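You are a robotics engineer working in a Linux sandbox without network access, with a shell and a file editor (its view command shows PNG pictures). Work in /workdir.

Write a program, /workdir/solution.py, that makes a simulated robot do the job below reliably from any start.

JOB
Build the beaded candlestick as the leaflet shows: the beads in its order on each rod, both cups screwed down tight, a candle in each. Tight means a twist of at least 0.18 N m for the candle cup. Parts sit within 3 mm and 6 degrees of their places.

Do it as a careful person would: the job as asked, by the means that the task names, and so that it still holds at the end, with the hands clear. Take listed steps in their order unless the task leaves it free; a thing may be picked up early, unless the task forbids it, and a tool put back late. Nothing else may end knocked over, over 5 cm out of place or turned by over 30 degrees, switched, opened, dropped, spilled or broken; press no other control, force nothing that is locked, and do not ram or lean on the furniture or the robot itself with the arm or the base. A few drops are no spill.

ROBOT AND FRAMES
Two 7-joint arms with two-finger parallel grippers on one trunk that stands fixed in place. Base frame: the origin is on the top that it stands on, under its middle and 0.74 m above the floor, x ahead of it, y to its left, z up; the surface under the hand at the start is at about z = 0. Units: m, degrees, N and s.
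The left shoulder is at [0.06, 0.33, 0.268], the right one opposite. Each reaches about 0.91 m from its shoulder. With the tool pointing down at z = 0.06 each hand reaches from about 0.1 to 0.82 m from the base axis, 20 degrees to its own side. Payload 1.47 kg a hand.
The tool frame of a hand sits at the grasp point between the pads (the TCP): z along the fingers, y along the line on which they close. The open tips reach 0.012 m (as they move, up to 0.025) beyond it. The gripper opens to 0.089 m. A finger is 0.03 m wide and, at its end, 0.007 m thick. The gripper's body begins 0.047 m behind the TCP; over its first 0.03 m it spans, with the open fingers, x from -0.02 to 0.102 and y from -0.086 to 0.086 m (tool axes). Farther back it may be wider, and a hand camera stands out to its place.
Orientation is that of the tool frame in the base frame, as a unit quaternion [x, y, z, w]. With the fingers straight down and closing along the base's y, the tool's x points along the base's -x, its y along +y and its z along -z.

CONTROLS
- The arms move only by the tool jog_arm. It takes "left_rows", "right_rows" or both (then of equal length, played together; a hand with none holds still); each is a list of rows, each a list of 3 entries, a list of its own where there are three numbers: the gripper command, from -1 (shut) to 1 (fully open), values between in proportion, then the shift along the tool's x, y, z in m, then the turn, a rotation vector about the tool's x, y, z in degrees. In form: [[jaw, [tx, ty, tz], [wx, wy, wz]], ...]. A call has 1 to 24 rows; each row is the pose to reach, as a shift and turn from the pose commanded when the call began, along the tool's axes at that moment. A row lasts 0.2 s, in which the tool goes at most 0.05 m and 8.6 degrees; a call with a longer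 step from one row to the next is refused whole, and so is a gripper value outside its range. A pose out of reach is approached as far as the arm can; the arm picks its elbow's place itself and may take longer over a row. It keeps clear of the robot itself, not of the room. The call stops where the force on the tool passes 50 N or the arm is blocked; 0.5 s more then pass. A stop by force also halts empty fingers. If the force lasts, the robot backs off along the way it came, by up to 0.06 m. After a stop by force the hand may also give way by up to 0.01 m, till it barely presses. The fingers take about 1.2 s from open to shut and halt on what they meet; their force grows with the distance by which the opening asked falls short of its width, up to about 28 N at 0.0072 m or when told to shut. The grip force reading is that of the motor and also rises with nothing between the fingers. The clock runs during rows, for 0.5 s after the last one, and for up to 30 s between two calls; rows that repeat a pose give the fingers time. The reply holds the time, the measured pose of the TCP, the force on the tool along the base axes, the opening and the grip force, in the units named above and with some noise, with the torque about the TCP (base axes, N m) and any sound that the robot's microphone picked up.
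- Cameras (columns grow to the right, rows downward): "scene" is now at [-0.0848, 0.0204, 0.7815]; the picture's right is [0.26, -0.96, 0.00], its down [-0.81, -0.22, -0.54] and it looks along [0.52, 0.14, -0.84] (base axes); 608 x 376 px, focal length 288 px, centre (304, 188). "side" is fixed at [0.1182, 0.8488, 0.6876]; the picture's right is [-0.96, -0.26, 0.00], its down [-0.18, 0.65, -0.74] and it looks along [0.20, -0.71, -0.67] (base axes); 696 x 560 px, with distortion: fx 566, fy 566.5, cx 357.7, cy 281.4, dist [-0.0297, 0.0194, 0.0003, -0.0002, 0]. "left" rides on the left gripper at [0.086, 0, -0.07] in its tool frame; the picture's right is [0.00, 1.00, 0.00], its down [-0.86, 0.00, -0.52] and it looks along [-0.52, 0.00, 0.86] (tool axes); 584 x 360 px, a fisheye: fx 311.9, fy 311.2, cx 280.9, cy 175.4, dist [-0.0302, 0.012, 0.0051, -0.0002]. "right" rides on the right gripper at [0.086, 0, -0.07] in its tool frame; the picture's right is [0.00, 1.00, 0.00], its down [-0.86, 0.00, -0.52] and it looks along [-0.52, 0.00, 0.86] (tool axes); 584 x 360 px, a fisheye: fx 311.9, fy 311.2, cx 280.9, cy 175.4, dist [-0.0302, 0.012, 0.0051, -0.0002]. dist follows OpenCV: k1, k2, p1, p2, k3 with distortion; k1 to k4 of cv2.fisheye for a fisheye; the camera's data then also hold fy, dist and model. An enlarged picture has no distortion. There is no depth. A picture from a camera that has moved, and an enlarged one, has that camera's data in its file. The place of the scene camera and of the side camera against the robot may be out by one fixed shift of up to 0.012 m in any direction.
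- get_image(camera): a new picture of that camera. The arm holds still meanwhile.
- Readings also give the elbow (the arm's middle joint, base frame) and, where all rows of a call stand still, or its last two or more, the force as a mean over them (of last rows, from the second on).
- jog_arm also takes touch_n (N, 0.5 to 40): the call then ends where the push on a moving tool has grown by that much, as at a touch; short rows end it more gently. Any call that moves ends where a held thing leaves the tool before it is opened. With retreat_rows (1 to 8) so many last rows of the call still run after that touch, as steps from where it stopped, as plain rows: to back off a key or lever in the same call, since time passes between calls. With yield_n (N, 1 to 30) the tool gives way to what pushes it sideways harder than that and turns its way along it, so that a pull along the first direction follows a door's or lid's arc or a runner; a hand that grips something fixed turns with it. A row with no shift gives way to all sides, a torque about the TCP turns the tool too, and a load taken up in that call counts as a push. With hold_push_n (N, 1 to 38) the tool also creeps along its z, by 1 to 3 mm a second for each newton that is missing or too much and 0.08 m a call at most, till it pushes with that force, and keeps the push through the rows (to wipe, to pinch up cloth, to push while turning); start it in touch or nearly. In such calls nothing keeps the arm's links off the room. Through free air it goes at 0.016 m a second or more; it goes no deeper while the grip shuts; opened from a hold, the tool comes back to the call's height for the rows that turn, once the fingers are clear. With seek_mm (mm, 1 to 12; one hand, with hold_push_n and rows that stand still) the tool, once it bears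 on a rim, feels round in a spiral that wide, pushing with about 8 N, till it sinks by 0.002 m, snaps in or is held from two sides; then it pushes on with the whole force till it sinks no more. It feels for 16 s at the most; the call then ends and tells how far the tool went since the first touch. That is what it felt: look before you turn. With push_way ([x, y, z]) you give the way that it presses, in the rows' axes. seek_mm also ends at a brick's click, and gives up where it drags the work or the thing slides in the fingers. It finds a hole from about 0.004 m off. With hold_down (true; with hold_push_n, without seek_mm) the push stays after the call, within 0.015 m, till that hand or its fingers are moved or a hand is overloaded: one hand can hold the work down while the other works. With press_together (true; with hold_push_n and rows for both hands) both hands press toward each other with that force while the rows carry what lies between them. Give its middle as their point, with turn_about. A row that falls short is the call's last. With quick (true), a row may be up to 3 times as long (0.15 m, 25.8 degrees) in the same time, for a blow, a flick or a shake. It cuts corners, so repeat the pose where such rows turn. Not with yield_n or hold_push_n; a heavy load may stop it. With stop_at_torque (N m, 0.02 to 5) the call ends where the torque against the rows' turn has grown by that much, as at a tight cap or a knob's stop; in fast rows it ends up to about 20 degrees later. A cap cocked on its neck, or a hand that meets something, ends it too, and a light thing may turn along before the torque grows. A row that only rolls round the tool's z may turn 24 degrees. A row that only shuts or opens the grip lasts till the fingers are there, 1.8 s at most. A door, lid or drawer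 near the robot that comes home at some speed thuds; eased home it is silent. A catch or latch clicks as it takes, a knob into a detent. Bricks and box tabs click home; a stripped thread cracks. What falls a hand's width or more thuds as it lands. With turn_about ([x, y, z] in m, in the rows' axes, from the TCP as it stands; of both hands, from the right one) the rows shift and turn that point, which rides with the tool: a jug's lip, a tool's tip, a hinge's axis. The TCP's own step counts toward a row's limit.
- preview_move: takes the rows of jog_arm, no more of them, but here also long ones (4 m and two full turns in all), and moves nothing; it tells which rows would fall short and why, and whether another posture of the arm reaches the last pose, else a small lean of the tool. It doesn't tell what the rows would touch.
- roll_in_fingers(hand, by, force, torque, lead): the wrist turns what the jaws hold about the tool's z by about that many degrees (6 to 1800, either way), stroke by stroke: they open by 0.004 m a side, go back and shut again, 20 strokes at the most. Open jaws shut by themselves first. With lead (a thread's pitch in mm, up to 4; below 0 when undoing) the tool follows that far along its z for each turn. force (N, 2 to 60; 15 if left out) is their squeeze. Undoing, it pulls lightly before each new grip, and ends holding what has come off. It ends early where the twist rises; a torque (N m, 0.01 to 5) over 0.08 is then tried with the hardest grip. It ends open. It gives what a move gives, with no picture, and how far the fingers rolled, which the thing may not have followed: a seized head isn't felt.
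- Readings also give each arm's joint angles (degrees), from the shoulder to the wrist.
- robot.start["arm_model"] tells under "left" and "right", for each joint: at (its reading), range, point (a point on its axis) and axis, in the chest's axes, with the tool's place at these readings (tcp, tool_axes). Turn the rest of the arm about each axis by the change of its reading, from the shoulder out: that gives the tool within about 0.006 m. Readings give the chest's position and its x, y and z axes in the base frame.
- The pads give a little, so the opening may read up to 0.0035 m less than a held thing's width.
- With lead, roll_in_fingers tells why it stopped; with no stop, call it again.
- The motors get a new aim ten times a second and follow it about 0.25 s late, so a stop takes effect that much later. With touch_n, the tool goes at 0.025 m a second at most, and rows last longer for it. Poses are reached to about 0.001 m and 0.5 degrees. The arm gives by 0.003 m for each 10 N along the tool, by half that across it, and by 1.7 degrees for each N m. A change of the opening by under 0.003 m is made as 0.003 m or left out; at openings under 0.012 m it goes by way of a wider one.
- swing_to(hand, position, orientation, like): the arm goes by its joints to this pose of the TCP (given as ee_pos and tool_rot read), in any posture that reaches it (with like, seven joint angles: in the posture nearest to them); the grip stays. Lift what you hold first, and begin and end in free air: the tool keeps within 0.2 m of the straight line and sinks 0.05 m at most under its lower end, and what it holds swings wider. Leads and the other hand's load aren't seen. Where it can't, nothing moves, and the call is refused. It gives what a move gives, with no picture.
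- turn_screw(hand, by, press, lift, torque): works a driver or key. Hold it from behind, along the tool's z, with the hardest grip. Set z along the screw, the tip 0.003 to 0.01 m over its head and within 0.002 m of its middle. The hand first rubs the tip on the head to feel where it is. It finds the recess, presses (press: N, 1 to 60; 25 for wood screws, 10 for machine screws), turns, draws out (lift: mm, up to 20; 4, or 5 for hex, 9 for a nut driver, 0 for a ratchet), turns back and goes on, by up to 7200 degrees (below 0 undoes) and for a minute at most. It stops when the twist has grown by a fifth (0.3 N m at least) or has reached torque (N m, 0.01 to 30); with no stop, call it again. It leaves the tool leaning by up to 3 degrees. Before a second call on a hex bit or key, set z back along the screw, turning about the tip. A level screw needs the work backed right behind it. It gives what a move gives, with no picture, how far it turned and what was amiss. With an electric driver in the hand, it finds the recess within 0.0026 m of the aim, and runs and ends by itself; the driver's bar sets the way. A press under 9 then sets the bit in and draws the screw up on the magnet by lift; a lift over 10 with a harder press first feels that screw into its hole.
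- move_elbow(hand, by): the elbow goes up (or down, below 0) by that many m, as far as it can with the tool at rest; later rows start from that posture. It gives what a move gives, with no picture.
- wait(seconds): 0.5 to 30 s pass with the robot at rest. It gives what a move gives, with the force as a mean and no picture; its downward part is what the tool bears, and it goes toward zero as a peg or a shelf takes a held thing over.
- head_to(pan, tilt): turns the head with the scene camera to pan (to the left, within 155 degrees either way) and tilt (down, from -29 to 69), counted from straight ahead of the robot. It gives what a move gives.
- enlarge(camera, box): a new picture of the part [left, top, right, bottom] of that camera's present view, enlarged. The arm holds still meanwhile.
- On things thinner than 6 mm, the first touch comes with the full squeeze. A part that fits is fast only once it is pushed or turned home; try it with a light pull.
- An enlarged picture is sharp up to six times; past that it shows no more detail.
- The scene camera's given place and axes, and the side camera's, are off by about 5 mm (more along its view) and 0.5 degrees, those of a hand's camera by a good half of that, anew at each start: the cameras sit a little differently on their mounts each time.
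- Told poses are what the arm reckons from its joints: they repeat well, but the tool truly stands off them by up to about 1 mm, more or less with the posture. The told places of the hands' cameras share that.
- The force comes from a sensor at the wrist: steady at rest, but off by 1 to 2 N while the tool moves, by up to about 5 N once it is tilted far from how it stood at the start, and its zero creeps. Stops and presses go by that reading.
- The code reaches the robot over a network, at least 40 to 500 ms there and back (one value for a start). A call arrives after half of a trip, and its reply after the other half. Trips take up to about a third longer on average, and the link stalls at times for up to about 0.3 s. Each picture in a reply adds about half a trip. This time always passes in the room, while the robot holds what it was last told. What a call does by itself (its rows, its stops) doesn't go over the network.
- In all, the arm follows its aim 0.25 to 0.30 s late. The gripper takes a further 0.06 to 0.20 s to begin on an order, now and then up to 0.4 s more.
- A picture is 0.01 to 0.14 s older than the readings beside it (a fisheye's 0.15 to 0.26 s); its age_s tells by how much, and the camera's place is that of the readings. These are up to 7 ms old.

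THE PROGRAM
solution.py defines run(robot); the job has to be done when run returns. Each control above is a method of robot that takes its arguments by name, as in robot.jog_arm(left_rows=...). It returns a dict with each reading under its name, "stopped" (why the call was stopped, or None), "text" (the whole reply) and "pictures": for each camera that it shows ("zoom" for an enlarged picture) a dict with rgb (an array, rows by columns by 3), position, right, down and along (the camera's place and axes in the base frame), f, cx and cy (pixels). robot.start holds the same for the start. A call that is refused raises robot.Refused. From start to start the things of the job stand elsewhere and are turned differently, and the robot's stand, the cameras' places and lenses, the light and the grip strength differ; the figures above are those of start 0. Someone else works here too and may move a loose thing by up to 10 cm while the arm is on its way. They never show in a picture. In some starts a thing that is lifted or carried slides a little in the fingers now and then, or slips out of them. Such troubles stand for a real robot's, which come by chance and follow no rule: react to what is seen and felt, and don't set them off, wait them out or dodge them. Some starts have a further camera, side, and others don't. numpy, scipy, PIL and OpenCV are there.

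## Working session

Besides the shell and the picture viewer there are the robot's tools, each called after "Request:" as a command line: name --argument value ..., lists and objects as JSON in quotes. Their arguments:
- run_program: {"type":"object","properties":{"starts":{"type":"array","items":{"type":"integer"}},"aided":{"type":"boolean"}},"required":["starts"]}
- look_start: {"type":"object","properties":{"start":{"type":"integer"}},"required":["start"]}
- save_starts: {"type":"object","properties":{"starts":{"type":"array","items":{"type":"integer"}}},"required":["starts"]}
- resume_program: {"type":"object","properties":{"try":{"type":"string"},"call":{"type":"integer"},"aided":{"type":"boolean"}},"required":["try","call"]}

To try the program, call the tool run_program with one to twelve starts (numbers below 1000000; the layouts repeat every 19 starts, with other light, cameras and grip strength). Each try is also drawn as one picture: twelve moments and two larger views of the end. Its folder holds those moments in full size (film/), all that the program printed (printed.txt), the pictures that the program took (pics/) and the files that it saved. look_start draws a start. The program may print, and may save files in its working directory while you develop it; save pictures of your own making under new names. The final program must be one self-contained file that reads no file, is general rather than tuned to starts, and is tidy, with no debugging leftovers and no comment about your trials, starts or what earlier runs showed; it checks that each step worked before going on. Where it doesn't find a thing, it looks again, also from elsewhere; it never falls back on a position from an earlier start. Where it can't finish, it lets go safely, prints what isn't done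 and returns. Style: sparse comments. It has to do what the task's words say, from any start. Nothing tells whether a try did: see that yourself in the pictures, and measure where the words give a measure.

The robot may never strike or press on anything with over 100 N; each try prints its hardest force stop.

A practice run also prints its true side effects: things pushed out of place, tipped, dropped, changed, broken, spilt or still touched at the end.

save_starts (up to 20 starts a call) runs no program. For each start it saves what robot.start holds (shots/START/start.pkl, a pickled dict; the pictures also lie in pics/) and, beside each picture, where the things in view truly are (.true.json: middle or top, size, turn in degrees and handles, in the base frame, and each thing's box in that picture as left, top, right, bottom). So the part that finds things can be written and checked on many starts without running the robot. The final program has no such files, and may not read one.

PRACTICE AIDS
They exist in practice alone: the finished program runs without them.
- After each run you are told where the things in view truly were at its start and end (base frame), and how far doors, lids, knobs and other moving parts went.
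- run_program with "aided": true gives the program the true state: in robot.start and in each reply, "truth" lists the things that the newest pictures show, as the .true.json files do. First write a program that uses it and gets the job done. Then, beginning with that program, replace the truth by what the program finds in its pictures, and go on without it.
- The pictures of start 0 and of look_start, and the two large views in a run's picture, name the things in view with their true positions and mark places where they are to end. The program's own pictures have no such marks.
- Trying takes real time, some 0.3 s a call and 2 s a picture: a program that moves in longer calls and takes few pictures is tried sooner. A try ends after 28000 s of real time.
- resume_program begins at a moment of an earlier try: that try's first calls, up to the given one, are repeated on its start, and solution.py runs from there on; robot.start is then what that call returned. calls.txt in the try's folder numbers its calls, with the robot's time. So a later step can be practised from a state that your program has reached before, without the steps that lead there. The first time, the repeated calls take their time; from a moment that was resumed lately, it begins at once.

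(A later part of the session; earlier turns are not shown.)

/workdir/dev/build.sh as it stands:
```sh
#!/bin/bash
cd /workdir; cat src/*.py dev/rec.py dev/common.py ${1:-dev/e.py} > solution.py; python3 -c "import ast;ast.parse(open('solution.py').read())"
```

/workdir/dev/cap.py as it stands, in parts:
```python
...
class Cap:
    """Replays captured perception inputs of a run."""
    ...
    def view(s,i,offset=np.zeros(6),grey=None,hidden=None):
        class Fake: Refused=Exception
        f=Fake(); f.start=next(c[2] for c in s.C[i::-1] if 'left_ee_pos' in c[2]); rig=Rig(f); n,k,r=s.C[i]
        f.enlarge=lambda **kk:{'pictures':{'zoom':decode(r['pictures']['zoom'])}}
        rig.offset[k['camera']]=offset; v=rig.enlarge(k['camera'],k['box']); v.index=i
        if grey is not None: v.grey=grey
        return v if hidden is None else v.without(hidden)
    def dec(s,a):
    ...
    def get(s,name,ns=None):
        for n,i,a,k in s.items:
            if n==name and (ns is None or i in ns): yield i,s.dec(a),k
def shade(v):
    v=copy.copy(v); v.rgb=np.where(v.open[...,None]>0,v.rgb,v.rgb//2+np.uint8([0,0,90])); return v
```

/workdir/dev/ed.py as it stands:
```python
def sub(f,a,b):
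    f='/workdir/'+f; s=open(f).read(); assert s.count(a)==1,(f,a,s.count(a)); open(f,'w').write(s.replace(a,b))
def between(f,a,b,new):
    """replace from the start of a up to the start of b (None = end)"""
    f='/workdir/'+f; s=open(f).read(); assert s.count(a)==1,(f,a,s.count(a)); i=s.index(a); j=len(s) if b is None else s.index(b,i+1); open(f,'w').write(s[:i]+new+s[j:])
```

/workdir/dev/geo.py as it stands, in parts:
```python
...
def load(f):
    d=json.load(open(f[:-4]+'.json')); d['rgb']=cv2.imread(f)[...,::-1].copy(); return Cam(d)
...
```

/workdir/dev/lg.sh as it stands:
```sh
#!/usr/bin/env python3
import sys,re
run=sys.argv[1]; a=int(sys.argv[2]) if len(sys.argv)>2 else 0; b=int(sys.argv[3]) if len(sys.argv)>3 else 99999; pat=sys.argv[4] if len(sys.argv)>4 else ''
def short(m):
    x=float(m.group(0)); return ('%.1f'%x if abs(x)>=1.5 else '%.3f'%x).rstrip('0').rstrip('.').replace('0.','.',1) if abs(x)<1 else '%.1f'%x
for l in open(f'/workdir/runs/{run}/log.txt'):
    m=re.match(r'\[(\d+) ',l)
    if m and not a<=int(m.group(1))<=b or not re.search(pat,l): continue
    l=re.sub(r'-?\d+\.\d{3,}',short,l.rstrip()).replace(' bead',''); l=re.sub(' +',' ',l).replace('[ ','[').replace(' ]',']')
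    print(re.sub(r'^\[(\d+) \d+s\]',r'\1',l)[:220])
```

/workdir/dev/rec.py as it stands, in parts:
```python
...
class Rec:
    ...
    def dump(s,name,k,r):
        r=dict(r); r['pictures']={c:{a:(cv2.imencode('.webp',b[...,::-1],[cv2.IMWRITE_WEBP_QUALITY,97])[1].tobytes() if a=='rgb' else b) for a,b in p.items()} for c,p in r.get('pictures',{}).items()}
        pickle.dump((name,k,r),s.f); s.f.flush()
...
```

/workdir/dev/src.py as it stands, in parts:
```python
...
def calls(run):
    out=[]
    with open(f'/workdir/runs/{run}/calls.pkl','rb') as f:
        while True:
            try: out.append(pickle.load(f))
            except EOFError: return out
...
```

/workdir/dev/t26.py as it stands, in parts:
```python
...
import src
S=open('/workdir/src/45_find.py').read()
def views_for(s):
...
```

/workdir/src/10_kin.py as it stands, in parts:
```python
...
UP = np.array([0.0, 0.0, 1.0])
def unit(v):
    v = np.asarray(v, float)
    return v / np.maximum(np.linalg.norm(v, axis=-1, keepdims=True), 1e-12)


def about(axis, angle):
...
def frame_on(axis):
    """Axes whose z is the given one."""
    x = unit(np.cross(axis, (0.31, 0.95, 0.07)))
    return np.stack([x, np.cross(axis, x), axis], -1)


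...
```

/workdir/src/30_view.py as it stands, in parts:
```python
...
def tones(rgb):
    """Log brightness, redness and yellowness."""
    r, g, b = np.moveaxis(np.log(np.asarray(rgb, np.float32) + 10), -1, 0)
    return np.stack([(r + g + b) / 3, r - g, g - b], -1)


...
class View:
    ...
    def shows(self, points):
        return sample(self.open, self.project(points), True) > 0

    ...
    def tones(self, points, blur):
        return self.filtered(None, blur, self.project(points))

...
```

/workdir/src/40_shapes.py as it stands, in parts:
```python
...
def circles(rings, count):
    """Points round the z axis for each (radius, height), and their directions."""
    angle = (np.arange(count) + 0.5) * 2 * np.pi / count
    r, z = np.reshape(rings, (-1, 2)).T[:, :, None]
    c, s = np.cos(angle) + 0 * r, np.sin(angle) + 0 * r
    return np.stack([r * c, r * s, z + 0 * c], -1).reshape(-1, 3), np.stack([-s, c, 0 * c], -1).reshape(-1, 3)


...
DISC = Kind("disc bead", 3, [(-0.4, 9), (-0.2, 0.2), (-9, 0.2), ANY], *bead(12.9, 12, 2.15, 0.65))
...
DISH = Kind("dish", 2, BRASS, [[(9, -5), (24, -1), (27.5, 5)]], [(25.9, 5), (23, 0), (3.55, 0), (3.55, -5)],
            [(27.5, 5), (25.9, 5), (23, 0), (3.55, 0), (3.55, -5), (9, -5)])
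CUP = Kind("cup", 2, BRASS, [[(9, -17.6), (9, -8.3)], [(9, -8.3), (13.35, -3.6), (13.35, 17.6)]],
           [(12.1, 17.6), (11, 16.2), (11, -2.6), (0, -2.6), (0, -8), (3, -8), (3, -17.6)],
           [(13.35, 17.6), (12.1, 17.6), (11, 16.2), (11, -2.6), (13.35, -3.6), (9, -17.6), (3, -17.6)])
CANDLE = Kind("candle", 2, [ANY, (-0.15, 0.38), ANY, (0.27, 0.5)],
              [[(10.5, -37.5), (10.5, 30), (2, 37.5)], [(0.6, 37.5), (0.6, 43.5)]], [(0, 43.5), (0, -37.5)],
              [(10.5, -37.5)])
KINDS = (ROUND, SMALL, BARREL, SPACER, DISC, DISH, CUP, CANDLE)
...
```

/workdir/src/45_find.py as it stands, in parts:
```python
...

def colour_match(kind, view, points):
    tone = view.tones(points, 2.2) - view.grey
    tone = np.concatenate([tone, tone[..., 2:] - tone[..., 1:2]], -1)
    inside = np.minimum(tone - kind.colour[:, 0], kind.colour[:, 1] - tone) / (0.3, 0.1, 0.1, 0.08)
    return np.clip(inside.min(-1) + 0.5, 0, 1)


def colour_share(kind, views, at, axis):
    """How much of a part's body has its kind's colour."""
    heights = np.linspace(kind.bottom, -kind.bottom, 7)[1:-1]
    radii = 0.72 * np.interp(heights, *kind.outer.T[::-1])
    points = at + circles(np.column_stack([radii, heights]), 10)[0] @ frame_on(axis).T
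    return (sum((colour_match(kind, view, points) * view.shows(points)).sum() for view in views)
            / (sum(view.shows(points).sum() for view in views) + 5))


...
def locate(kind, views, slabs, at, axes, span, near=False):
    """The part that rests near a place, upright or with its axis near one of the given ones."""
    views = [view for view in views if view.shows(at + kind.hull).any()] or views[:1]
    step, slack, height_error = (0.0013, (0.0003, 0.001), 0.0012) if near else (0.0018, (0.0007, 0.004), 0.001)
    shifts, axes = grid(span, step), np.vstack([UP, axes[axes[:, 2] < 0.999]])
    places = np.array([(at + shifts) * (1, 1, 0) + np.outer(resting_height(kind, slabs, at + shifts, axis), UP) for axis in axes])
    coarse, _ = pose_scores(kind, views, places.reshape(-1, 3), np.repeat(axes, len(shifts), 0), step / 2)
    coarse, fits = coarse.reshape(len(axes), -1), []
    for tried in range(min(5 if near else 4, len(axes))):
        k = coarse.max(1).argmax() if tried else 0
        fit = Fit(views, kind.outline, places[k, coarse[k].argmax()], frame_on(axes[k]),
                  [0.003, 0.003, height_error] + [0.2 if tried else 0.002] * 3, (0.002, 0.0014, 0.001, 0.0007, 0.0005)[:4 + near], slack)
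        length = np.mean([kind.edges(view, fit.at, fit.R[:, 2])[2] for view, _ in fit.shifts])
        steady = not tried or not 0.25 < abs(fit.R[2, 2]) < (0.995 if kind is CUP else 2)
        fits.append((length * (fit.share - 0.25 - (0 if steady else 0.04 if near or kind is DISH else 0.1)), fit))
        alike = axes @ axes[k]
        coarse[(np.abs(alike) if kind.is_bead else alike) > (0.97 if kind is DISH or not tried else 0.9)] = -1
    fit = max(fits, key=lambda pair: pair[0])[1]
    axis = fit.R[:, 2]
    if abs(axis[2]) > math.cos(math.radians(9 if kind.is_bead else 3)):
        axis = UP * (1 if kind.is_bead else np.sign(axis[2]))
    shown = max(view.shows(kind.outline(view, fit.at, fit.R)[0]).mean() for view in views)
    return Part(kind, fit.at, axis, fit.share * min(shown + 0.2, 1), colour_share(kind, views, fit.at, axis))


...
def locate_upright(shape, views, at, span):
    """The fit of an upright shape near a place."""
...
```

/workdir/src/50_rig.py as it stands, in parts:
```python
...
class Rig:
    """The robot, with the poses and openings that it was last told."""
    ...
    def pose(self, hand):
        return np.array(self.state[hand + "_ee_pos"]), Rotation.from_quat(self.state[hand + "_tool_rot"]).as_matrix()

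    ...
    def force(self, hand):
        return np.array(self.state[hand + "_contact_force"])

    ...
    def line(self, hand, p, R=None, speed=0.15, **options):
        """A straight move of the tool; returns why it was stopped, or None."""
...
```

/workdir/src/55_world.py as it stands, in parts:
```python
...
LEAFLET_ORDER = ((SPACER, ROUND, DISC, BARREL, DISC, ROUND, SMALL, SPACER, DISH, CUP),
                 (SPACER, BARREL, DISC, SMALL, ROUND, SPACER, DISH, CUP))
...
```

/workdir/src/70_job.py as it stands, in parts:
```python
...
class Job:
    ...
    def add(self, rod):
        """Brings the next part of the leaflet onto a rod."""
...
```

```bash
cd /workdir/dev && cat > e_cup2.py <<'E'
def run(robot):
    global REC
    REC=Rec(robot); rig=Rig(REC); h='right'; rig.opening[h]=0
    p0,R0=rig.pose(h); c=p0+R0@np.array([-0.0098,0,0.0122]); print('start',p0,rig.force(h))
    def at(dz,a,**k):
        T=about(2,-math.radians(a)); s=rig.line(h,c+T@(p0-c)+dz*UP,T@R0,**k); return s
    def base(): 
        b=[t for t in rig.state.get('truth',[]) if 'base' in t['name']]; return b and (b[0]['centre'],b[0]['yaw'])
    prev=0
    for a in (0,1,2,4,8,14):
        at(-0.002,prev,speed=0.01); f0=rig.force(h)
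        at(-0.002,a,speed=0.01); f1=rig.force(h); prev=a
        s=at(0.004,a,speed=0.01,touch_n=8); print(a,'push',f0,f1,'pull',bool(s),rig.force(h),((rig.pose(h)[0]-p0)*1000).round(1),base())
        if rig.force(h)[2]<-4: break
E
./build.sh dev/e_cup2.py
```

```text
(no output)
```

Request:
resume_program --try "028_start33" --call 535 --aided true

```text
start 33: the program ran to its end; ended at 1332 s after 6 calls; force stops 0; side effects: candles cup short is still touched; picture: runs/029_start33/film.png
truly, at the start (base frame, m): candlestick base middle [0.216, 0.155, 0.086], turned 121.0 degrees; spacer bead middle [0.264, 0.383, 0.015], turned 76.0 degrees; round bead middle [0.285, -0.027, 0.021], turned -45.0 degrees; disc bead middle [0.347, 0.468, 0.015], turned 125.0 degrees; barrel bead middle [0.206, -0.051, 0.023], turned 43.0 degrees; disc bead middle [0.31, 0.401, 0.015], turned -176.0 degrees; round bead middle [0.337, -0.258, 0.013], turned 4.0 degrees; small bead middle [0.348, 0.307, 0.019], turned 101.0 degrees; spacer bead middle [0.367, -0.054, 0.015], turned -37.0 degrees; drip dish middle [0.2, 0.568, 0.011], turned -164.0 degrees; beeswax candle middle [0.357, 0.55, 0.047], turned 176.0 degrees; spacer bead middle [0.42, 0.545, 0.006], turned -27.0 degrees; barrel bead middle [0.275, -0.098, 0.023], turned 7.0 degrees; disc bead middle [0.364, 0.364, 0.015], turned -146.0 degrees; small bead middle [0.15, 0.308, 0.011], turned 108.0 degrees; round bead middle [0.26, 0.284, 0.012], turned -48.0 degrees
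truly, at the end (base frame, m): candlestick base middle [0.214, 0.157, 0.088], turned 122.0 degrees; spacer bead middle [0.188, 0.2, 0.12], turned -30.0 degrees; round bead middle [0.24, 0.116, 0.042], turned -59.0 degrees; disc bead middle [0.24, 0.116, 0.059], turned 57.0 degrees; barrel bead middle [0.24, 0.115, 0.079], turned 46.0 degrees; disc bead middle [0.187, 0.201, 0.065], turned -76.0 degrees; round bead middle [0.188, 0.2, 0.102], turned -10.0 degrees; small bead middle [0.188, 0.2, 0.08], turned 177.0 degrees; spacer bead middle [0.241, 0.114, 0.154], turned -48.0 degrees; drip dish middle [0.188, 0.199, 0.131], turned 167.0 degrees; beeswax candle middle [0.357, 0.55, 0.047], turned 176.0 degrees; spacer bead middle [0.187, 0.2, 0.025], turned -160.0 degrees; barrel bead middle [0.187, 0.201, 0.045], turned 8.0 degrees; disc bead middle [0.241, 0.115, 0.099], turned 146.0 degrees; small bead middle [0.241, 0.114, 0.139], turned -4.0 degrees; round bead middle [0.241, 0.115, 0.117], turned -98.0 degrees
start [0.1919 0.1976 0.1666] [ 0.9  0.4 -0.4]
0 push [ 0.  -1.3  3.9] [ 0.1 -1.2  3.9] pull False [ 0.8  0.6 -1.6] [-0.1  0.5  4.2] ([0.214, 0.157, 0.086], 121.0)
1 push [-0.4 -1.5  3.5] [-0.3 -1.4  3.4] pull False [ 0.5  0.1 -8.4] [-1.2 -0.1  1.9] ([0.214, 0.157, 0.087], 122.0)
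```

```bash
cd /workdir/dev; ./lg.sh 028_start32 320 460; echo; ./lg.sh 028_start30 150 700 "grasp|seen|survey|TROUBLE"
```

```text
323 seen disc [.191 .378 .012] [.993 -.107 .054] d [1.1 -2.3 -.691] edges 0.32 colour 0.77
327 down [-.137 .144 .405] [-0.3 0. 0.6] hold [-.008 0. .016] [-.766 0. -.643]
328 grip .025 [-0.3 0.1 0.6]
333 held across 1.4 along -0.0 turn 11 0.61 vs 0.28
333 aim hold [-7.3 .003 17.2] [-.877 -.022 -.481] 0.61 mouth [.186 .21 .172] [-2.1 5.2 -.404] 0.67
337 held across 0.9 along -0.0 turn 7 0.34 vs 0.29
337 aim hold [-7.7 -.125 16.8] [-.819 -.086 -.567] 0.34 mouth [.187 .207 .172] [-.844 2.5 -.141] 0.60
340 TROUBLE the disc can't be lowered as it is held
344 held across 1.4 along -0.0 turn 11 0.66 vs 0.30
344 aim hold [-7.3 .017 17.2] [-.875 -.02 -.483] 0.66 mouth [.189 .21 .172] [1.5 2.9 .128] 0.63
346 held across 1.4 along -0.0 turn 11 0.64 vs 0.31
346 aim hold [-7.3 .026 17.2] [-.877 -.022 -.479] 0.64 mouth [.188 .207 .172] [.847 .17 .087] 0.59
351 enter False [-.646 .48 7.6] [-0.3 -2.1 0.5]
352 lower False [.077 .465 62.5] [-0.2 -0.1 -0.2] fall .017
356 confirm [0. 0. 0.] 0.00 0.00
358 confirm [0. 0. 0.] 0.00 0.00
360 confirm [0. 0. 0.] 0.00 0.00
400 survey tips [array([.188, .207, .172]), array([.242, .123, .136])] 12 weak [('disc', [.395, -.102, .017], 0.29)]
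400 TROUBLE the disc didn't stay on
400 grasp disc right at [.395 -.102 .017] [-.996 .086 .002] cost 2.94 z [.622 -.253 -.742] True
407 seen disc [.399 -.108 .018] [-.967 .183 .18] d [3.6 -6.7 1.6] edges 0.28 colour 0.03
407 TROUBLE the disc isn't where it was
447 survey tips [array([.188, .206, .172]), array([.242, .121, .136])] 12 weak [('disc', [.195, .498, .018], 0.27)]
447 grasp disc left at [.195 .498 .018] [.987 .006 -.163] cost 4.34 z [-.473 .467 -.747] True
453 seen disc [.192 .5 .012] [-.759 .005 .651] d [-2.7 2.6 -6.1] edges 0.26 colour 0.55
453 TROUBLE the disc isn't where it was

154 grasp disc left at [.242 .334 .013] [.989 -.033 .142] cost 0.99 z [-.527 .018 -.85] True
161 seen disc [.24 .334 .013] [.987 -.016 -.157] d [-2.4 -.786 -.173] edges 0.65 colour 0.10
161 TROUBLE the disc isn't where it was
200 survey tips [array([.302, .115, .172]), array([.383, .174, .136])] 16 weak [('spacer', [.387, .439, .015], 0.38), ('small', [.435, .379, .018], 0.38), ('small', [.285, 0.28, .018], 0.36), ('round', [.345, 0.28, .021]
200 grasp disc left at [.245 -.1 .017] [.998 .031 -.05] cost 0.58 z [.604 .019 -.797] True
208 seen disc [.232 -.114 .011] [.773 -.017 .634] d [-12.5 -14.1 -6.5] edges 0.17 colour 0.01
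208 TROUBLE the disc isn't where it was
247 survey tips [array([.302, .116, .172]), array([.383, .175, .136])] 16 weak [('round', [.345, 0.28, .021], 0.37), ('disc', [.244, .444, .013], 0.37), ('spacer', [.388, 0.44, .015], 0.35)]
247 grasp disc left at [.381 .34 .015] [0. 0. 1.] cost 1.89 z [0. 0. -1.] True
253 seen disc [.381 .34 .015] [0. 0. 1.] d [.002 -.012 -.009] edges 0.73 colour 0.80
270 grasp disc left at [.434 .333 .015] [0. 0. 1.] cost 2.10 z [0. 0. -1.] True
276 seen disc [.434 .333 .015] [0. 0. 1.] d [-.005 -.274 .505] edges 0.73 colour 0.79
298 grasp barrel left at [.288 -.163 .023] [0. 0. 1.] cost 0.50 z [-0.5 0. -.866] True
304 seen barrel [.288 -.163 .023] [0. 0. 1.] d [.894 -.614 -.179] edges 0.79 colour 0.79
323 grasp small left at [.286 .281 .02] [-.103 -.146 .984] cost 0.73 z [.003 .004 -1.] True
329 seen small [.286 .28 .018] [0. 0. 1.] d [-.278 -1.2 -1.1] edges 0.69 colour 0.93
350 grasp disc left at [.244 .444 .013] [1 -.005 -0.02] cost 4.23 z [0. 0. -1.] False
356 seen disc [.244 .445 .013] [1 -.014 -.007] d [.103 .32 -.001] edges 0.23 colour 0.15
356 TROUBLE the disc isn't where it was
393 survey tips [array([.304, .116, .172]), array([.385, .174, .136])] 12 weak [('small', [.435, .379, .018], 0.39), ('disc', [.245, -.123, .013], 0.34), ('round', [.345, 0.28, .021], 0.31)]
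393 grasp disc left at [.245 -.123 .013] [.999 .022 -.029] cost 1.76 z [.315 .007 -.949] True
401 seen disc [.241 -.12 .011] [.731 .018 .682] d [-4.6 3.7 -1.8] edges 0.17 colour 0.00
401 TROUBLE the disc isn't where it was
445 survey tips [array([.303, .116, .172]), array([.384, .174, .136])] 12 weak [('cup', [.358, -.235, .027], 0.4), ('spacer', [.387, 0.44, .015], 0.38), ('disc', [.248, -.199, .013], 0.31)]
445 grasp disc left at [.248 -.199 .013] [.998 .029 -.049] cost 2.08 z [-.679 -.02 -.734] True
454 seen disc [.25 -.191 .02] [.993 .037 -.115] d [2.7 8.1 7.5] edges 0.13 colour 0.64
454 TROUBLE the disc isn't where it was
493 survey tips [array([.304, .116, .172]), array([.386, .174, .136])] 12 weak [('round', [.347, .282, .023], 0.39), ('spacer', [.388, .439, .015], 0.38), ('disc', [.245, .356, .017], 0.31)]
493 grasp disc left at [.245 .356 .017] [1. -.005 -.006] cost 2.42 z [-.648 .004 -.762] True
500 seen disc [.239 .334 .013] [-.98 .021 .196] d [-6.3 -22.6 -4.5] edges 0.57 colour 0.30
500 TROUBLE the disc lies otherwise than it seemed
501 grasp disc left at [.239 .334 .013] [-.98 .021 .196] cost 0.56 z [-.52 .011 -.854] True
507 seen disc [.24 .334 .013] [.987 -.016 -.163] d [.872 -.124 .116] edges 0.67 colour 0.14
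507 TROUBLE the disc isn't where it was
545 survey tips [array([.304, .116, .172]), array([.385, .175, .136])] 12 weak [('round', [0.37, -.185, .021], 0.4), ('spacer', [.387, 0.44, .015], 0.38), ('round', [.345, 0.28, .021], 0.38), ('disc', [.245, .446, .016],
545 grasp disc left at [.245 .446 .016] [.999 -.022 -.042] cost 3.43 z [0. 0. -1.] False
551 seen disc [.245 .445 .013] [1. -.006 -.007] d [-.514 -1.1 -2.9] edges 0.26 colour 0.20
551 TROUBLE the disc isn't where it was
589 survey tips [array([.305, .113, .172]), array([.386, .171, .136])] 12 weak [('small', [.435, .378, .018], 0.32), ('disc', [.445, .401, .019], 0.29)]
589 grasp disc left at [.445 .401 .019] [.98 .008 .2] cost 2.30 z [0. 0. -1.] False
596 seen disc [.449 .395 .012] [-.972 .161 .173] d [4.2 -5.3 -6.5] edges 0.17 colour 0.00
596 TROUBLE the disc isn't where it was
634 survey tips [array([.303 , .116, .172]), array([.384, .174, .136])] 12 weak [('spacer', [.388, 0.44, .015], 0.39), ('disc', [.245, .373, .017], 0.38), ('cup', [.358, -.235, .027], 0.38)]
634 grasp disc left at [.245 .373 .017] [1 .021 -.026] cost 3.02 z [.013 -.643 -.766] False
640 seen disc [.257 .394 .023] [-.167 -.942 .293] d [11.6 20.6 5.9] edges 0.28 colour 0.38
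640 TROUBLE the disc isn't where it was
677 survey tips [array([.304, .116, .172]), array([.386, .174, .136])] 12 weak [('small', [.435, 0.38, .018], 0.39), ('spacer', [.387, 0.44, .015], 0.38), ('disc', [.246, -.131, .013], 0.23)]
677 grasp disc left at [.245 -.131 .013] [.999 .036 -.013] cost 1.68 z [.33 .012 -.944] True
684 seen disc [.241 -.127 .011] [.694 .023 .719] d [-5.0 4.7 -2.3] edges 0.17 colour 0.00
684 TROUBLE the disc isn't where it was
```

```bash
cd /workdir/dev && cat mont.py; cat ../src/30_view.py; cat > show.py <<'E'
"""show.py run calls... : montage of the zoom pictures (hidden areas tinted) -> /workdir/view/m.png"""
from cap import *
c=Cap(sys.argv[1]); ims=[]
for i in map(int,sys.argv[2:]):
    v=shade(c.view(i)); im=cv2.resize(v.rgb,(420,int(420*v.rgb.shape[0]/v.rgb.shape[1])),interpolation=cv2.INTER_AREA)[:460]
    im=np.pad(im,((0,460-len(im)),(0,0),(0,0))); cv2.putText(im,str(i),(5,20),0,.7,(255,255,0),2); ims.append(im)
while len(ims)%3: ims.append(0*ims[0])
cv2.imwrite('/workdir/view/m.png',np.vstack([np.hstack(ims[i:i+3]) for i in range(0,len(ims),3)])[...,::-1])
E
python3 show.py 028_start32 356 358 360 ; cp ../view/m.png ../view/m1.png; python3 show.py 028_start30 159 161 507
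```

```text
import sys,cv2,numpy as np,os
def mont(files,out,cols=3,w=584,label=True):
    ims=[]
    for f in files:
        im=cv2.imread(f) if isinstance(f,str) else f
        s=w/im.shape[1]
        im=cv2.resize(im,None,fx=s,fy=s,interpolation=cv2.INTER_AREA if s<1 else cv2.INTER_CUBIC)[:, :w]
        if label and isinstance(f,str): cv2.putText(im,os.path.basename(f)[:-4],(3,14),0,0.5,(0,255,255),1,cv2.LINE_AA)
        ims.append(im)
    rows=[]
    for i in range(0,len(ims),cols):
        r=ims[i:i+cols]; h=max(a.shape[0] for a in r)
        row=np.zeros((h,w*cols,3),np.uint8)
        for j,a in enumerate(r): row[:a.shape[0],j*w:j*w+a.shape[1]]=a
        rows.append(row)
    cv2.imwrite(out,np.vstack(rows))
if __name__=='__main__':
    mont(sys.argv[4:],sys.argv[1],int(sys.argv[2]),int(sys.argv[3]))


# ---------------------------------------------------------------- pictures

MOUNT_AT = np.array([0.0864, 0.0, -0.0703])
MOUNT_AXES = unit([[0, 1, 0], [-0.856, 0, -0.517], [-0.517, 0, 0.856]])
FISHEYE_SIZE = (584, 360)


def sample(image, uv, nearest=False):
    flat = np.clip(uv, -9, 9999).astype(np.float32).reshape(-1, 2)
    count = len(flat)
    grid = np.concatenate([flat, np.zeros((-count % 512 or 512, 2), np.float32)]).reshape(-1, 512, 2)
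    values = cv2.remap(image, grid, None, cv2.INTER_NEAREST if nearest else cv2.INTER_LINEAR)
    return values.reshape(grid.shape[0] * 512, -1)[:count].reshape(uv.shape[:-1] + image.shape[2:])


def tones(rgb):
    """Log brightness, redness and yellowness."""
    r, g, b = np.moveaxis(np.log(np.asarray(rgb, np.float32) + 10), -1, 0)
    return np.stack([(r + g + b) / 3, r - g, g - b], -1)


def contrast(image, blur):
    """The colour gradient's structure tensor, scaled to the height of a step."""
    image = image * np.float32([1, 1.3, 1]) * 2.5 * math.hypot(blur, 1)
    gx, gy = (cv2.Sobel(image, -1, *order, scale=1 / 8) for order in ((1, 0), (0, 1)))
    return np.dstack([(gx * gx).sum(2), (gx * gy).sum(2), (gy * gy).sum(2)])


class View:
    """An enlarged picture with its camera; offset is the camera's true shift and turn in its own axes."""

    def __init__(self, picture, offset=np.zeros(6)):
        self.picture = picture
        self.rgb = np.ascontiguousarray(picture["rgb"])
        self.f, self.middle = picture["f"], np.array([picture["cx"], picture["cy"]])
        self.told_at = np.array(picture["position"], float)
        self.told_axes = Rotation.from_matrix([picture["right"], picture["down"], picture["along"]]).as_matrix()
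        self.tool_axes = Rotation.from_matrix(self.told_axes.T @ MOUNT_AXES).as_matrix()
        self.tool_at = self.told_at - self.tool_axes @ MOUNT_AT
        self.open = np.ones(self.rgb.shape[:2], np.uint8)
        self.grey = np.array([np.median(tones(self.rgb[::8, ::8])[..., 0]), 0.03, 0.04])
        self.cache = {}
        self.correct(offset)

    def correct(self, offset):
        self.at = self.told_at + offset[:3] @ self.told_axes
        self.axes = Rotation.from_rotvec(offset[3:]).as_matrix().T @ self.told_axes

    def in_hand(self, hide=True):
        """The same picture with its camera placed in the tool's frame."""
        view = copy.copy(self)
        view.at, view.axes = (self.at - self.tool_at) @ self.tool_axes, self.axes @ self.tool_axes
        view.open = self.open if hide else np.ones_like(self.open)
        return view

    def without(self, local):
        """The same picture with the hull of some points of the tool's frame hidden."""
        view = copy.copy(self)
        view.open = self.open.copy()
        view.hide(self.tool_at + local @ self.tool_axes.T)
        return view

    def project(self, points):
        c = (points - self.at) @ self.axes.T
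        return self.middle + self.f * c[..., :2] / np.maximum(c[..., 2:], 1e-4)

    def ray(self, uv):
        xy = (np.asarray(uv, float) - self.middle) / self.f
        return unit(np.concatenate([xy, np.ones(xy.shape[:-1] + (1,))], -1) @ self.axes)

    def on_level(self, uv, z):
        ray = self.ray(uv)
        return self.at + ray * (z - self.at[2]) / ray[..., 2:]

    def scale(self, point):
        """Pixels for each metre at a point."""
        return self.f / max((point - self.at) @ self.axes[2], 0.02)

    def shows(self, points):
        return sample(self.open, self.project(points), True) > 0

    def hide(self, points):
        ahead = (points - self.at) @ self.axes[2] > 0.015
        if ahead.sum() > 2:
            hull = cv2.convexHull(np.clip(self.project(points[ahead]), -2e4, 2e4).astype(np.int32))
            cv2.fillConvexPoly(self.open, hull, 0)

    def hide_balls(self, balls):
        shell = unit(np.array([(x, y, z) for x in (-1, 0, 1) for y in (-1, 0, 1) for z in (-1, 0, 1) if x or y or z]))
        for ball in balls:
            if np.linalg.norm(ball[:3] - self.at) > ball[3] + 0.03:
                self.hide(ball[:3] + 1.05 * ball[3] * shell)

    def hide_room(self, room):
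        side, rise = (0, room.LEAFLET_HALF + 0.004, 0), room.LEAFLET_RISE
        corners = np.array([np.multiply(s, side) + c for s in (1, -1) for c in ((-0.004, 0, 0), rise, rise * (1.1, 0, 0))])
        solids = [room.leaflet + corners @ about(2, room.leaflet_yaw).T,
                  np.array([(x, room.side_wall + 0.01, z) for x in (-0.1, 0.8) for z in (0, 0.5)]),
                  np.array([(room.back_wall - 0.01, y, z) for y in (-0.6, 0.9) for z in (0, 0.5)])]
        for solid in solids:
            self.hide(np.linspace(solid[:, None], solid, 24).reshape(-1, 3))

    def hide_hand(self, width, margin=0.0007):
        for middle, half in list(zip(*hand_boxes(width)))[:11]:
            self.hide(self.tool_at + (middle + CORNERS * (half + margin)) @ self.tool_axes.T)

    def filtered(self, effect, blur, uv):
        """The picture's tones or contrast at some pixels. They are kept coarse, to spare memory."""
        step = max(int(blur / 1.1), 1)
        if (effect, blur) not in self.cache:
            values = cv2.GaussianBlur(tones(self.rgb), (0, 0), blur)
            values = (effect(values, blur) if effect else values)[::step, ::step]
            self.cache[effect, blur] = np.int16(np.clip(np.round(5000 * values), -32767, 32767))
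        return sample(self.cache[effect, blur], uv / step) / np.float32(5000)

    def tones(self, points, blur):
        return self.filtered(None, blur, self.project(points))

    def normals(self, points, ways):
        uv = self.project(points)
        along = unit(self.project(points + 1e-4 * ways) - uv)
        return uv, along[..., ::-1] * (-1, 1)

    def edge(self, uv, normal, blur):
        """How strong an edge lies across the normals at these pixels."""
        xx, xy, yy = np.moveaxis(self.filtered(contrast, blur, uv), -1, 0)
        nx, ny = np.float32(normal[..., 0]), np.float32(normal[..., 1])
        across = np.maximum(xx * nx * nx + 2 * xy * nx * ny + yy * ny * ny, 0)
        return np.maximum(np.sqrt(across) - np.sqrt(np.maximum(xx + yy - across, 0)), 0)

    def blur_for(self, point, size):
        return min((1.0, 1.5, 2.2, 3.3, 5.0, 7.5, 11.0), key=lambda b: abs(math.log(b / (size * self.scale(point)))))


def edge_support(views, outline_for, size):
    """For n guesses, the mean edge strength (0 to 1) along their outlines, and how many views' worth of them show."""
    total, seen = 0.0, 0.0
    for view in views:
        points, ways = outline_for(view)
        uv, normal = view.normals(points, ways)
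        strength = view.edge(uv, normal, view.blur_for(points.reshape(-1, 3)[0], size))
        shown = sample(view.open, uv, True)
        total = total + (shown * strength ** 2 / (strength ** 2 + 0.12 ** 2)).mean(-1)
        seen = seen + shown.mean(-1)
    return total / (seen + 0.15), seen


def nearest_edges(view, points, ways, reach):
    """Pixels, normals, signed steps to the best edge within reach (m), and the trust in each."""
    uv, normal = view.normals(points, ways)
    middle = points.mean(0)
    blur = view.blur_for(middle, reach / 4)
    pixels = max(reach * view.scale(middle), 2.0)
    steps = np.linspace(-pixels, pixels, 2 * int(min(1.5 * pixels / blur, 12)) + 5)
    line = uv[:, None] + steps[:, None] * normal[:, None]
    strength = view.edge(line, normal[:, None], blur)
    peak = (strength[:, 1:-1] >= strength[:, :-2]) & (strength[:, 1:-1] >= strength[:, 2:])
    trust = strength[:, 1:-1] ** 2 / (strength[:, 1:-1] ** 2 + 0.1 ** 2) * peak
    best = (trust * strength[:, 1:-1] ** 0.15 * np.exp(-(steps[1:-1] / pixels) ** 2)).argmax(1)
    rows = np.arange(len(uv))
    a, b, c = (strength[rows, best + k] for k in range(3))
    step = steps[best + 1] + np.clip((c - a) / np.maximum(4 * b - 2 * a - 2 * c, 1e-6), -1, 1) * (steps[1] - steps[0])
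    shown = sample(view.open, line, True)[rows, best + 1] * sample(view.open, uv, True)
    return uv, normal, step, trust[rows, best] * shown


class Fit:
    """The pose near at, R in which outline_for(view, at, R) lies on the views' edges.

    spread is the expected error of the shift (m) and turn (radians) along frame's axes, slack how far each view may
    be off across and along its sight, and reaches how far each round looks for edges. The search begins at start.
    share is how much of the outline found an edge.
    """

    def __init__(self, views, outline_for, at, R, spread, reaches, slack=(1e-5, 1e-5), frame=np.eye(3), start=None):
        self.at, self.R = at if start is None else start, R
        views = [view for view in views if view.shows(outline_for(view, self.at, R)[0]).any()] or views[:1]
        spread = np.r_[spread, np.tile((slack[0], slack[0], slack[1]), len(views))]
        sights = [frame_on(unit(at - view.at)) for view in views]
        x = np.r_[(self.at - at) @ frame, np.zeros(len(spread) - 3)]
        for reach in reaches:
            rows, misses, trusts, seen = [], [], [], 0
            for k, view in enumerate(views):
                points, ways = outline_for(view, self.at, self.R)
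                lever, own = points - self.at, slice(6 + 3 * k, 9 + 3 * k)
                points = points + sights[k] @ x[own]
                uv, normal, step, trust = nearest_edges(view, points, ways, reach)
                depth = np.maximum((points - view.at) @ view.axes[2], 0.02)[:, None]
                across = normal @ view.axes[:2]
                across = across - view.axes[2] * (across * (points - view.at)).sum(1)[:, None] / depth
                row = np.zeros((len(uv), len(x)))
                row[:, :6], row[:, own] = np.hstack([across @ frame, np.cross(lever, across) @ frame]), across @ sights[k]
                noise = np.maximum(reach / 2.5, 0.7 * depth / view.f)
                rows.append(row / noise)
                misses.append(step * (depth / noise)[:, 0] / view.f)
                trusts.append(trust)
                seen += sample(view.open, uv, True).sum()
            A, miss, trust = np.vstack(rows), np.concatenate(misses), np.concatenate(trusts)
            weight = trust / (1 + miss ** 2)
            for _ in range(4):
                H = A.T @ (A * weight[:, None]) + np.diag(spread ** -2.0)
                change = np.linalg.solve(H, A.T @ (weight * miss) - x / spread ** 2)
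                weight = trust / (1 + (miss - A @ change) ** 2) ** 2
            x = x + change
            self.at, self.R = at + frame @ x[:3], Rotation.from_rotvec(frame @ x[3:6]).as_matrix() @ R
        self.share = (trust * (np.abs(miss - A @ change) < 1.3)).sum() / (seen + 10)
        self.error = np.sqrt(np.diag(np.linalg.inv(H))[:6])
        self.shifts = [(view, sight @ x[6 + 3 * k:9 + 3 * k]) for k, (view, sight) in enumerate(zip(views, sights))]


def segments(ends, spacing):
    """Points along line segments, and the segments' directions."""
    counts = [int(np.linalg.norm(b - a) / spacing) + 2 for a, b in ends]
    return (np.vstack([np.linspace(a, b, n) for (a, b), n in zip(ends, counts)]),
            np.repeat(unit(ends[:, 1] - ends[:, 0]), counts, 0))


def finger_outline(width):
    """Edges of both fingers that stand out against the table, in the tool's frame."""
    edges = 0.001 * np.array([
        [(-11, 0, -1.05), (10, 0, -1.05)], [(-14.7, 0, -5), (-14.7, 0, -34)], [(13.8, 3, 0.15), (13.8, 6, 0.15)],
        [(15.77, 6.92, -3), (15.77, 6.92, -9)], [(7.8, 13.86, -13), (7.8, 13.86, -26)],
    ]) + (0, width / 2, tip_reach(width))
    return segments(np.vstack([edges, edges * (1, -1, 1)]), 0.0012)


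def mount_error(views):
    """How a hand's camera truly sits on its mount, from pictures of the fingers; and the share of edges found."""
    views = [view.in_hand(hide=False) for view in views]
    shifts = np.mgrid[-0.007:0.0071:0.0007, -0.007:0.0071:0.0007, -0.012:0.0121:0.002].reshape(3, -1).T @ MOUNT_AXES

    def placed(view, at, R):
        points, ways = finger_outline(view.width)
        return at + (points - MOUNT_AT) @ R.T, ways @ R.T

    support, _ = edge_support(views, lambda view: placed(view, MOUNT_AT + shifts[:, None], np.eye(3)), 0.0005)
    fit = Fit(views, placed, MOUNT_AT + shifts[support.argmax()], np.eye(3), [0.003] * 3 + [0.004] * 3,
              (0.0015, 0.001, 0.0006, 0.0004, 0.0003))
    turn = Rotation.from_matrix(fit.R.T).as_rotvec()
    return np.r_[MOUNT_AXES @ fit.R.T @ (MOUNT_AT - fit.at), MOUNT_AXES @ turn], fit.share
```

View /workdir/view/m1.png

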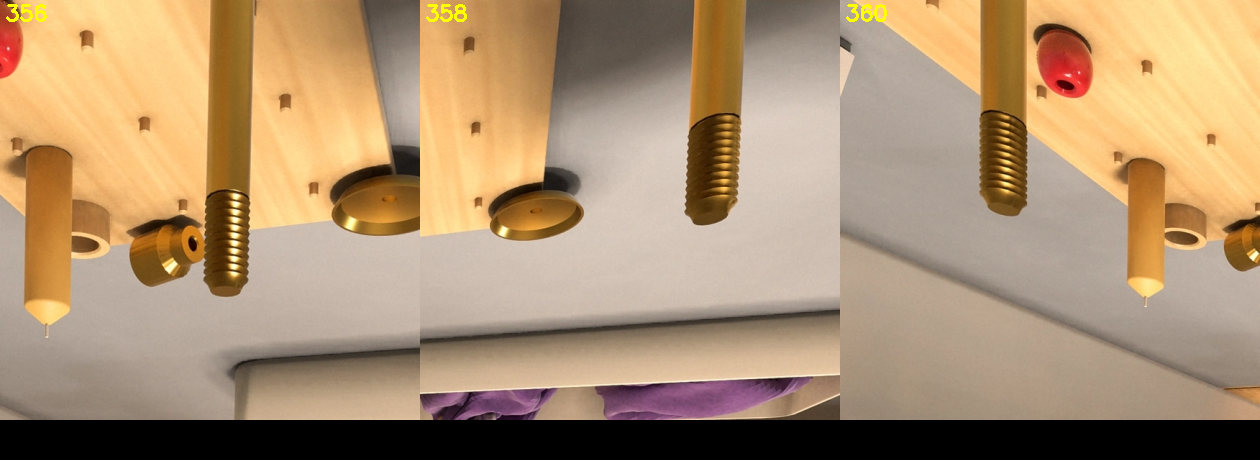

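View /workdir/view/m.png

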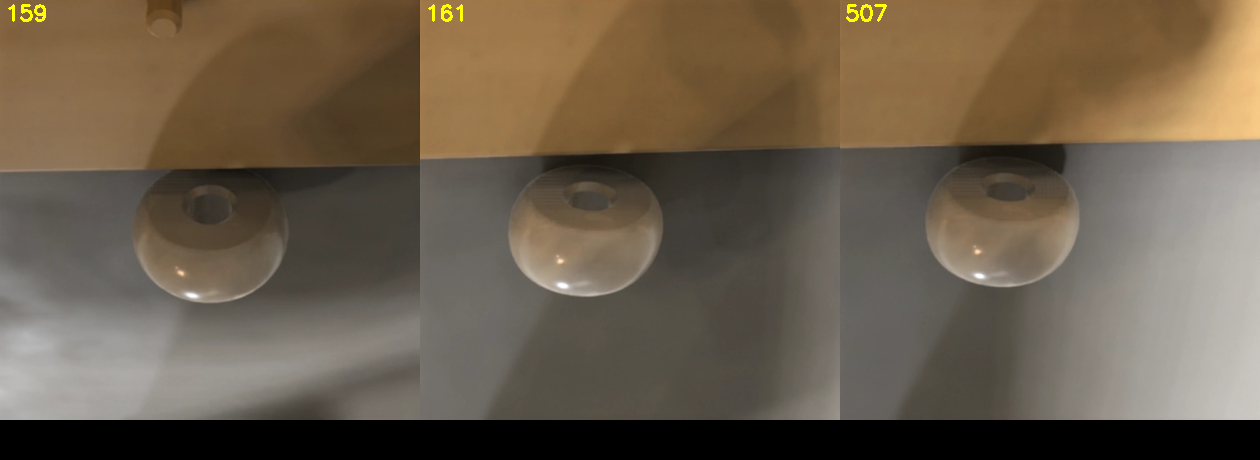

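```bash
cd /workdir/dev && export OMP_NUM_THREADS=1 OPENBLAS_NUM_THREADS=1; cat > t47.py <<'E'
from wj import *
import glob,re
num=lambda s:[float(x) for x in re.findall(r'-?\d+\.?\d*(?:e-?\d+)?',s)]
rows=[]
for f in sorted(glob.glob('/workdir/runs/02[68]*/cap.pkl')):
    run=f.split('/')[-2]; c=Cap(run); seen={}
    for l in open(f'/workdir/runs/{run}/log.txt'):
        m=re.match(r'\[(\d+) \d+s\] seen (.*)',l)
        if m: seen[int(m[1])]=num(m[2])
    for n,i,a,k in c.items:
        if n!='locate_closely' or i not in seen: continue
        v=seen[i]; kind=KN[a[0][1]['kind'][1]]
        if v[10]>0.5 and kind is not DISC: 
            rows.append((run,i,kind.name,v[9],v[10],None)); continue
        part,views,slabs=c.dec(a); at,axis=np.array(v[:3]),unit(v[3:6])
        heights = np.linspace(kind.bottom, -kind.bottom, 7)[1:-1]; radii = 0.72 * np.interp(heights, *kind.outer.T[::-1])
        P = at + circles(np.column_stack([radii, heights]), 10)[0] @ frame_on(axis).T
        T=np.vstack([(w.tones(P,2.2)-w.grey)[w.shows(P)] for w in views])
        rows.append((run,i,kind.name,v[9],v[10],np.median(T,0) if len(T) else None))
for r in rows:
    if r[5] is not None and (r[4]<0.7): print(r[0],r[1],r[2][:6],r[3],r[4],r[5].round(2))
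for k in KINDS:
    e=np.array([r[3:5] for r in rows if r[2]==k.name and r[3]>0.3]); print(k.name,len(e),np.percentile(e,[0,5,50],axis=0).T.round(2).tolist())
E
python3 t47.py
```

```text
026_start10 521 disc b 0.83 0.5 [-0.38  0.08  0.12]
026_start14 164 disc b 0.79 0.59 [-0.34  0.09  0.13]
026_start14 187 disc b 0.8 0.5 [-0.36  0.09  0.13]
026_start14 322 disc b 0.77 0.68 [-0.08  0.06  0.09]
026_start14 409 disc b 0.77 0.55 [-0.37  0.1   0.14]
026_start15 118 round  0.03 0.0 [-0.09 -0.   -0.  ]
026_start15 606 dish 0.89 0.48 [-0.02  0.12  0.55]
026_start15 659 dish 0.9 0.27 [ 0.26 -0.04  0.25]
026_start15 860 cup 0.85 0.3 [-0.13  0.1   0.41]
026_start17 183 disc b 0.78 0.64 [-0.26  0.09  0.13]
026_start17 279 disc b 0.78 0.61 [-0.23  0.09  0.13]
026_start17 632 cup 0.88 0.45 [-0.55  0.2   0.59]
026_start4 268 disc b 0.8 0.22 [-0.43  0.12  0.17]
028_start25 273 disc b 0.8 0.16 [-0.51  0.09  0.14]
028_start25 432 spacer 0.69 0.48 [-0.46  0.   -0.05]
028_start26 182 disc b 0.68 0.34 [-0.58  0.13  0.19]
028_start26 210 disc b 0.77 0.26 [-0.51  0.1   0.15]
028_start27 162 disc b 0.78 0.37 [-0.51  0.09  0.13]
028_start27 187 disc b 0.73 0.62 [-0.34  0.09  0.14]
028_start27 258 disc b 0.77 0.46 [-0.46  0.09  0.14]
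028_start29 315 disc b 0.83 0.35 [-0.42  0.1   0.14]
028_start30 161 disc b 0.65 0.1 [-0.72  0.12  0.19]
028_start30 208 disc b 0.17 0.01 [-1.17  0.04  0.07]
028_start30 356 disc b 0.23 0.15 [-0.53  0.02  0.03]
028_start30 401 disc b 0.17 0.0 [-1.2   0.04  0.06]
028_start30 454 disc b 0.13 0.64 [-0.09  0.01  0.  ]
028_start30 500 disc b 0.57 0.3 [-0.63  0.14  0.2 ]
028_start30 507 disc b 0.67 0.14 [-0.59  0.13  0.2 ]
028_start30 551 disc b 0.26 0.2 [-0.6   0.02  0.03]
028_start30 596 disc b 0.17 0.0 [-1.    0.04  0.08]
028_start30 640 disc b 0.28 0.38 [-0.5   0.29  0.89]
028_start30 684 disc b 0.17 0.0 [-1.09  0.03  0.06]
028_start30 732 disc b 0.6 0.31 [-0.56  0.13  0.19]
028_start31 200 disc b 0.75 0.6 [-0.35  0.09  0.12]
028_start32 173 disc b 0.78 0.32 [-0.49  0.1   0.15]
028_start32 198 disc b 0.76 0.61 [-0.36  0.09  0.13]
028_start32 253 small  0.13 0.0 [-0.8   0.25  0.41]
028_start32 407 disc b 0.28 0.03 [-0.94 -0.51  0.02]
028_start32 453 disc b 0.26 0.55 [-0.33  0.    0.  ]
028_start32 501 disc b 0.26 0.0 [-0.25  0.2   0.38]
028_start32 664 disc b 0.28 0.0 [-0.91  0.02  0.02]
028_start32 712 disc b 0.31 0.21 [-1.09  0.29  0.97]
028_start32 798 disc b 0.17 0.14 [-0.57  0.01 -0.03]
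028_start32 846 disc b 0.26 0.18 [-0.6   0.02  0.02]
028_start32 935 disc b 0.24 0.55 [-0.33  0.02 -0.03]
028_start33 163 disc b 0.78 0.61 [-0.34  0.08  0.11]
028_start33 1030 cup 0.88 0.49 [-0.52  0.27  0.86]
round bead 55 [[0.5, 0.61, 0.77], [0.8, 0.85, 0.93]]
small bead 46 [[0.42, 0.55, 0.77], [0.83, 0.86, 0.92]]
barrel bead 35 [[0.73, 0.74, 0.8], [0.62, 0.68, 0.83]]
spacer bead 89 [[0.56, 0.63, 0.75], [0.48, 0.82, 0.9]]
disc bead 71 [[0.31, 0.62, 0.77], [0.1, 0.22, 0.78]]
dish 28 [[0.64, 0.72, 0.82], [0.27, 0.52, 0.95]]
cup 36 [[0.54, 0.64, 0.78], [0.3, 0.48, 0.8]]
candle 27 [[0.59, 0.69, 0.81], [0.73, 0.74, 0.88]]
```

```bash
cd /workdir/dev && python3 - <<'E'
from ed import *
J='src/70_job.py'; P='src/60_plan.py'; S='src/20_space.py'; F='src/45_find.py'
sub(F,'def colour_match(kind, view, points):','def colour_match(kind, view, points, leeway=0.0):')
sub(F,'inside.min(-1) + 0.5, 0, 1)','inside.min(-1) + 0.5 + leeway, 0, 1)')
sub(F,'''def colour_share(kind, views, at, axis):
    """How much of a part's body has its kind's colour."""''','''def colour_share(kind, views, at, axis, near):
    """How much of a part's body has its kind's colour; near views get leeway for the hand's shadow."""''')
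sub(F,'colour_match(kind, view, points) * view.shows(points)','colour_match(kind, view, points, 1.0 * near) * view.shows(points)')
sub(F,'colour_share(kind, views, fit.at, axis))','colour_share(kind, views, fit.at, axis, near))')
E
export OMP_NUM_THREADS=1 OPENBLAS_NUM_THREADS=1; cat > t48.py <<'E'
from wj import *
import glob,re
rows=[]
for f in sorted(glob.glob('/workdir/runs/028*/cap.pkl'))[int(sys.argv[1])::2]:
    run=f.split('/')[-2]; c=Cap(run); conf=set()
    for l in open(f'/workdir/runs/{run}/log.txt'):
        m=re.match(r'\[(\d+) \d+s\] confirm',l)
        if m: conf.add(int(m[1]))
    for i,(kind,views,at,span),k in c.get('locate_upright',conf):
        views=views[-1:]; fit=locate_upright(kind,views,at,0.009); pos=(fit.share,colour_share(kind,views,fit.at,UP,True),views[0].shows(at+kind.hull).mean())
        neg=[]
        for order in LEAFLET_ORDER:
            o=order+(CANDLE,)
            for a,b in zip(o,o[1:]):
                if a is kind and b not in [n[0] for n in neg]:
                    p=at+(kind.bottom+{DISH:.005,CUP:.015}.get(kind,kind.height)-b.bottom)*UP
                    g=locate_upright(b,views,p,0.009); neg.append((b,g.share,colour_share(b,views,g.at,UP,True),views[0].shows(p+b.hull).mean()))
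        rows.append((run,i,kind.name,pos,[(n[0].name,)+n[1:] for n in neg]))
pickle.dump(rows,open(f'/tmp/conf{sys.argv[1]}.pkl','wb'))
E
python3 t48.py 0 & python3 t48.py 1; wait; python3 - <<'E'
import pickle,numpy as np
rows=pickle.load(open('/tmp/conf0.pkl','rb'))+pickle.load(open('/tmp/conf1.pkl','rb'))
for k in sorted({r[2] for r in rows}):
    P=np.array([r[3] for r in rows if r[2]==k]); N=np.array([n[1:] for r in rows for n in r[4] if n[0]==k and n[3]>0.5])
    print(k,len(P),'pos share',np.sort(P[:,0])[:6].round(2),np.median(P[:,0]).round(2),'col',np.sort(P[:,1])[:4].round(2))
    if len(N): o=np.argsort(-N[:,0]*np.minimum(N[:,1]/.4,1))[:5]; print('    neg',len(N),N[o,:2].round(2).tolist(),'max share',N[:,0].max().round(2))
E
```

```text
barrel bead 21 pos share [0.49 0.49 0.51 0.54 0.54 0.54] 0.57 col [0.32 0.45 0.46 0.47]
    neg 59 [[0.44, 0.09], [0.3, 0.12], [0.29, 0.11], [0.18, 0.16], [0.31, 0.09]] max share 0.48
candle 12 pos share [0.52 0.6  0.75 0.76 0.77 0.79] 0.79 col [0.86 0.91 0.91 0.91]
    neg 9 [[0.44, 0.32], [0.35, 0.2], [0.34, 0.18], [0.21, 0.28], [0.21, 0.25]] max share 0.44
cup 15 pos share [0.13 0.19 0.2  0.59 0.61 0.62] 0.65 col [0.   0.06 0.13 0.45]
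    neg 17 [[0.17, 0.89], [0.17, 0.91], [0.17, 0.38], [0.16, 0.91], [0.15, 0.91]] max share 0.17
disc bead 29 pos share [0.   0.   0.   0.54 0.57 0.58] 0.63 col [0.   0.   0.   0.71]
    neg 46 [[0.24, 0.21], [0.2, 0.23], [0.21, 0.22], [0.38, 0.12], [0.45, 0.09]] max share 0.53
dish 17 pos share [0.49 0.56 0.61 0.63 0.64 0.64] 0.67 col [0.   0.   0.2  0.37]
    neg 33 [[0.06, 0.11], [0.15, 0.04], [0.09, 0.05], [0.09, 0.05], [0.1, 0.05]] max share 0.15
round bead 25 pos share [0.37 0.4  0.44 0.44 0.48 0.48] 0.56 col [0.73 0.73 0.77 0.81]
    neg 76 [[0.21, 0.38], [0.19, 0.35], [0.18, 0.34], [0.18, 0.29], [0.21, 0.24]] max share 0.31
small bead 17 pos share [0.53 0.55 0.55 0.56 0.57 0.58] 0.6 col [0.73 0.77 0.78 0.78]
    neg 51 [[0.23, 0.0], [0.29, 0.0], [0.29, 0.0], [0.27, 0.0], [0.33, 0.0]] max share 0.35
spacer bead 33 pos share [0.34 0.35 0.36 0.4  0.4  0.41] 0.48 col [0.6  0.68 0.69 0.69]
    neg 42 [[0.24, 0.18], [0.21, 0.18], [0.19, 0.18], [0.19, 0.17], [0.25, 0.1]] max share 0.42
```

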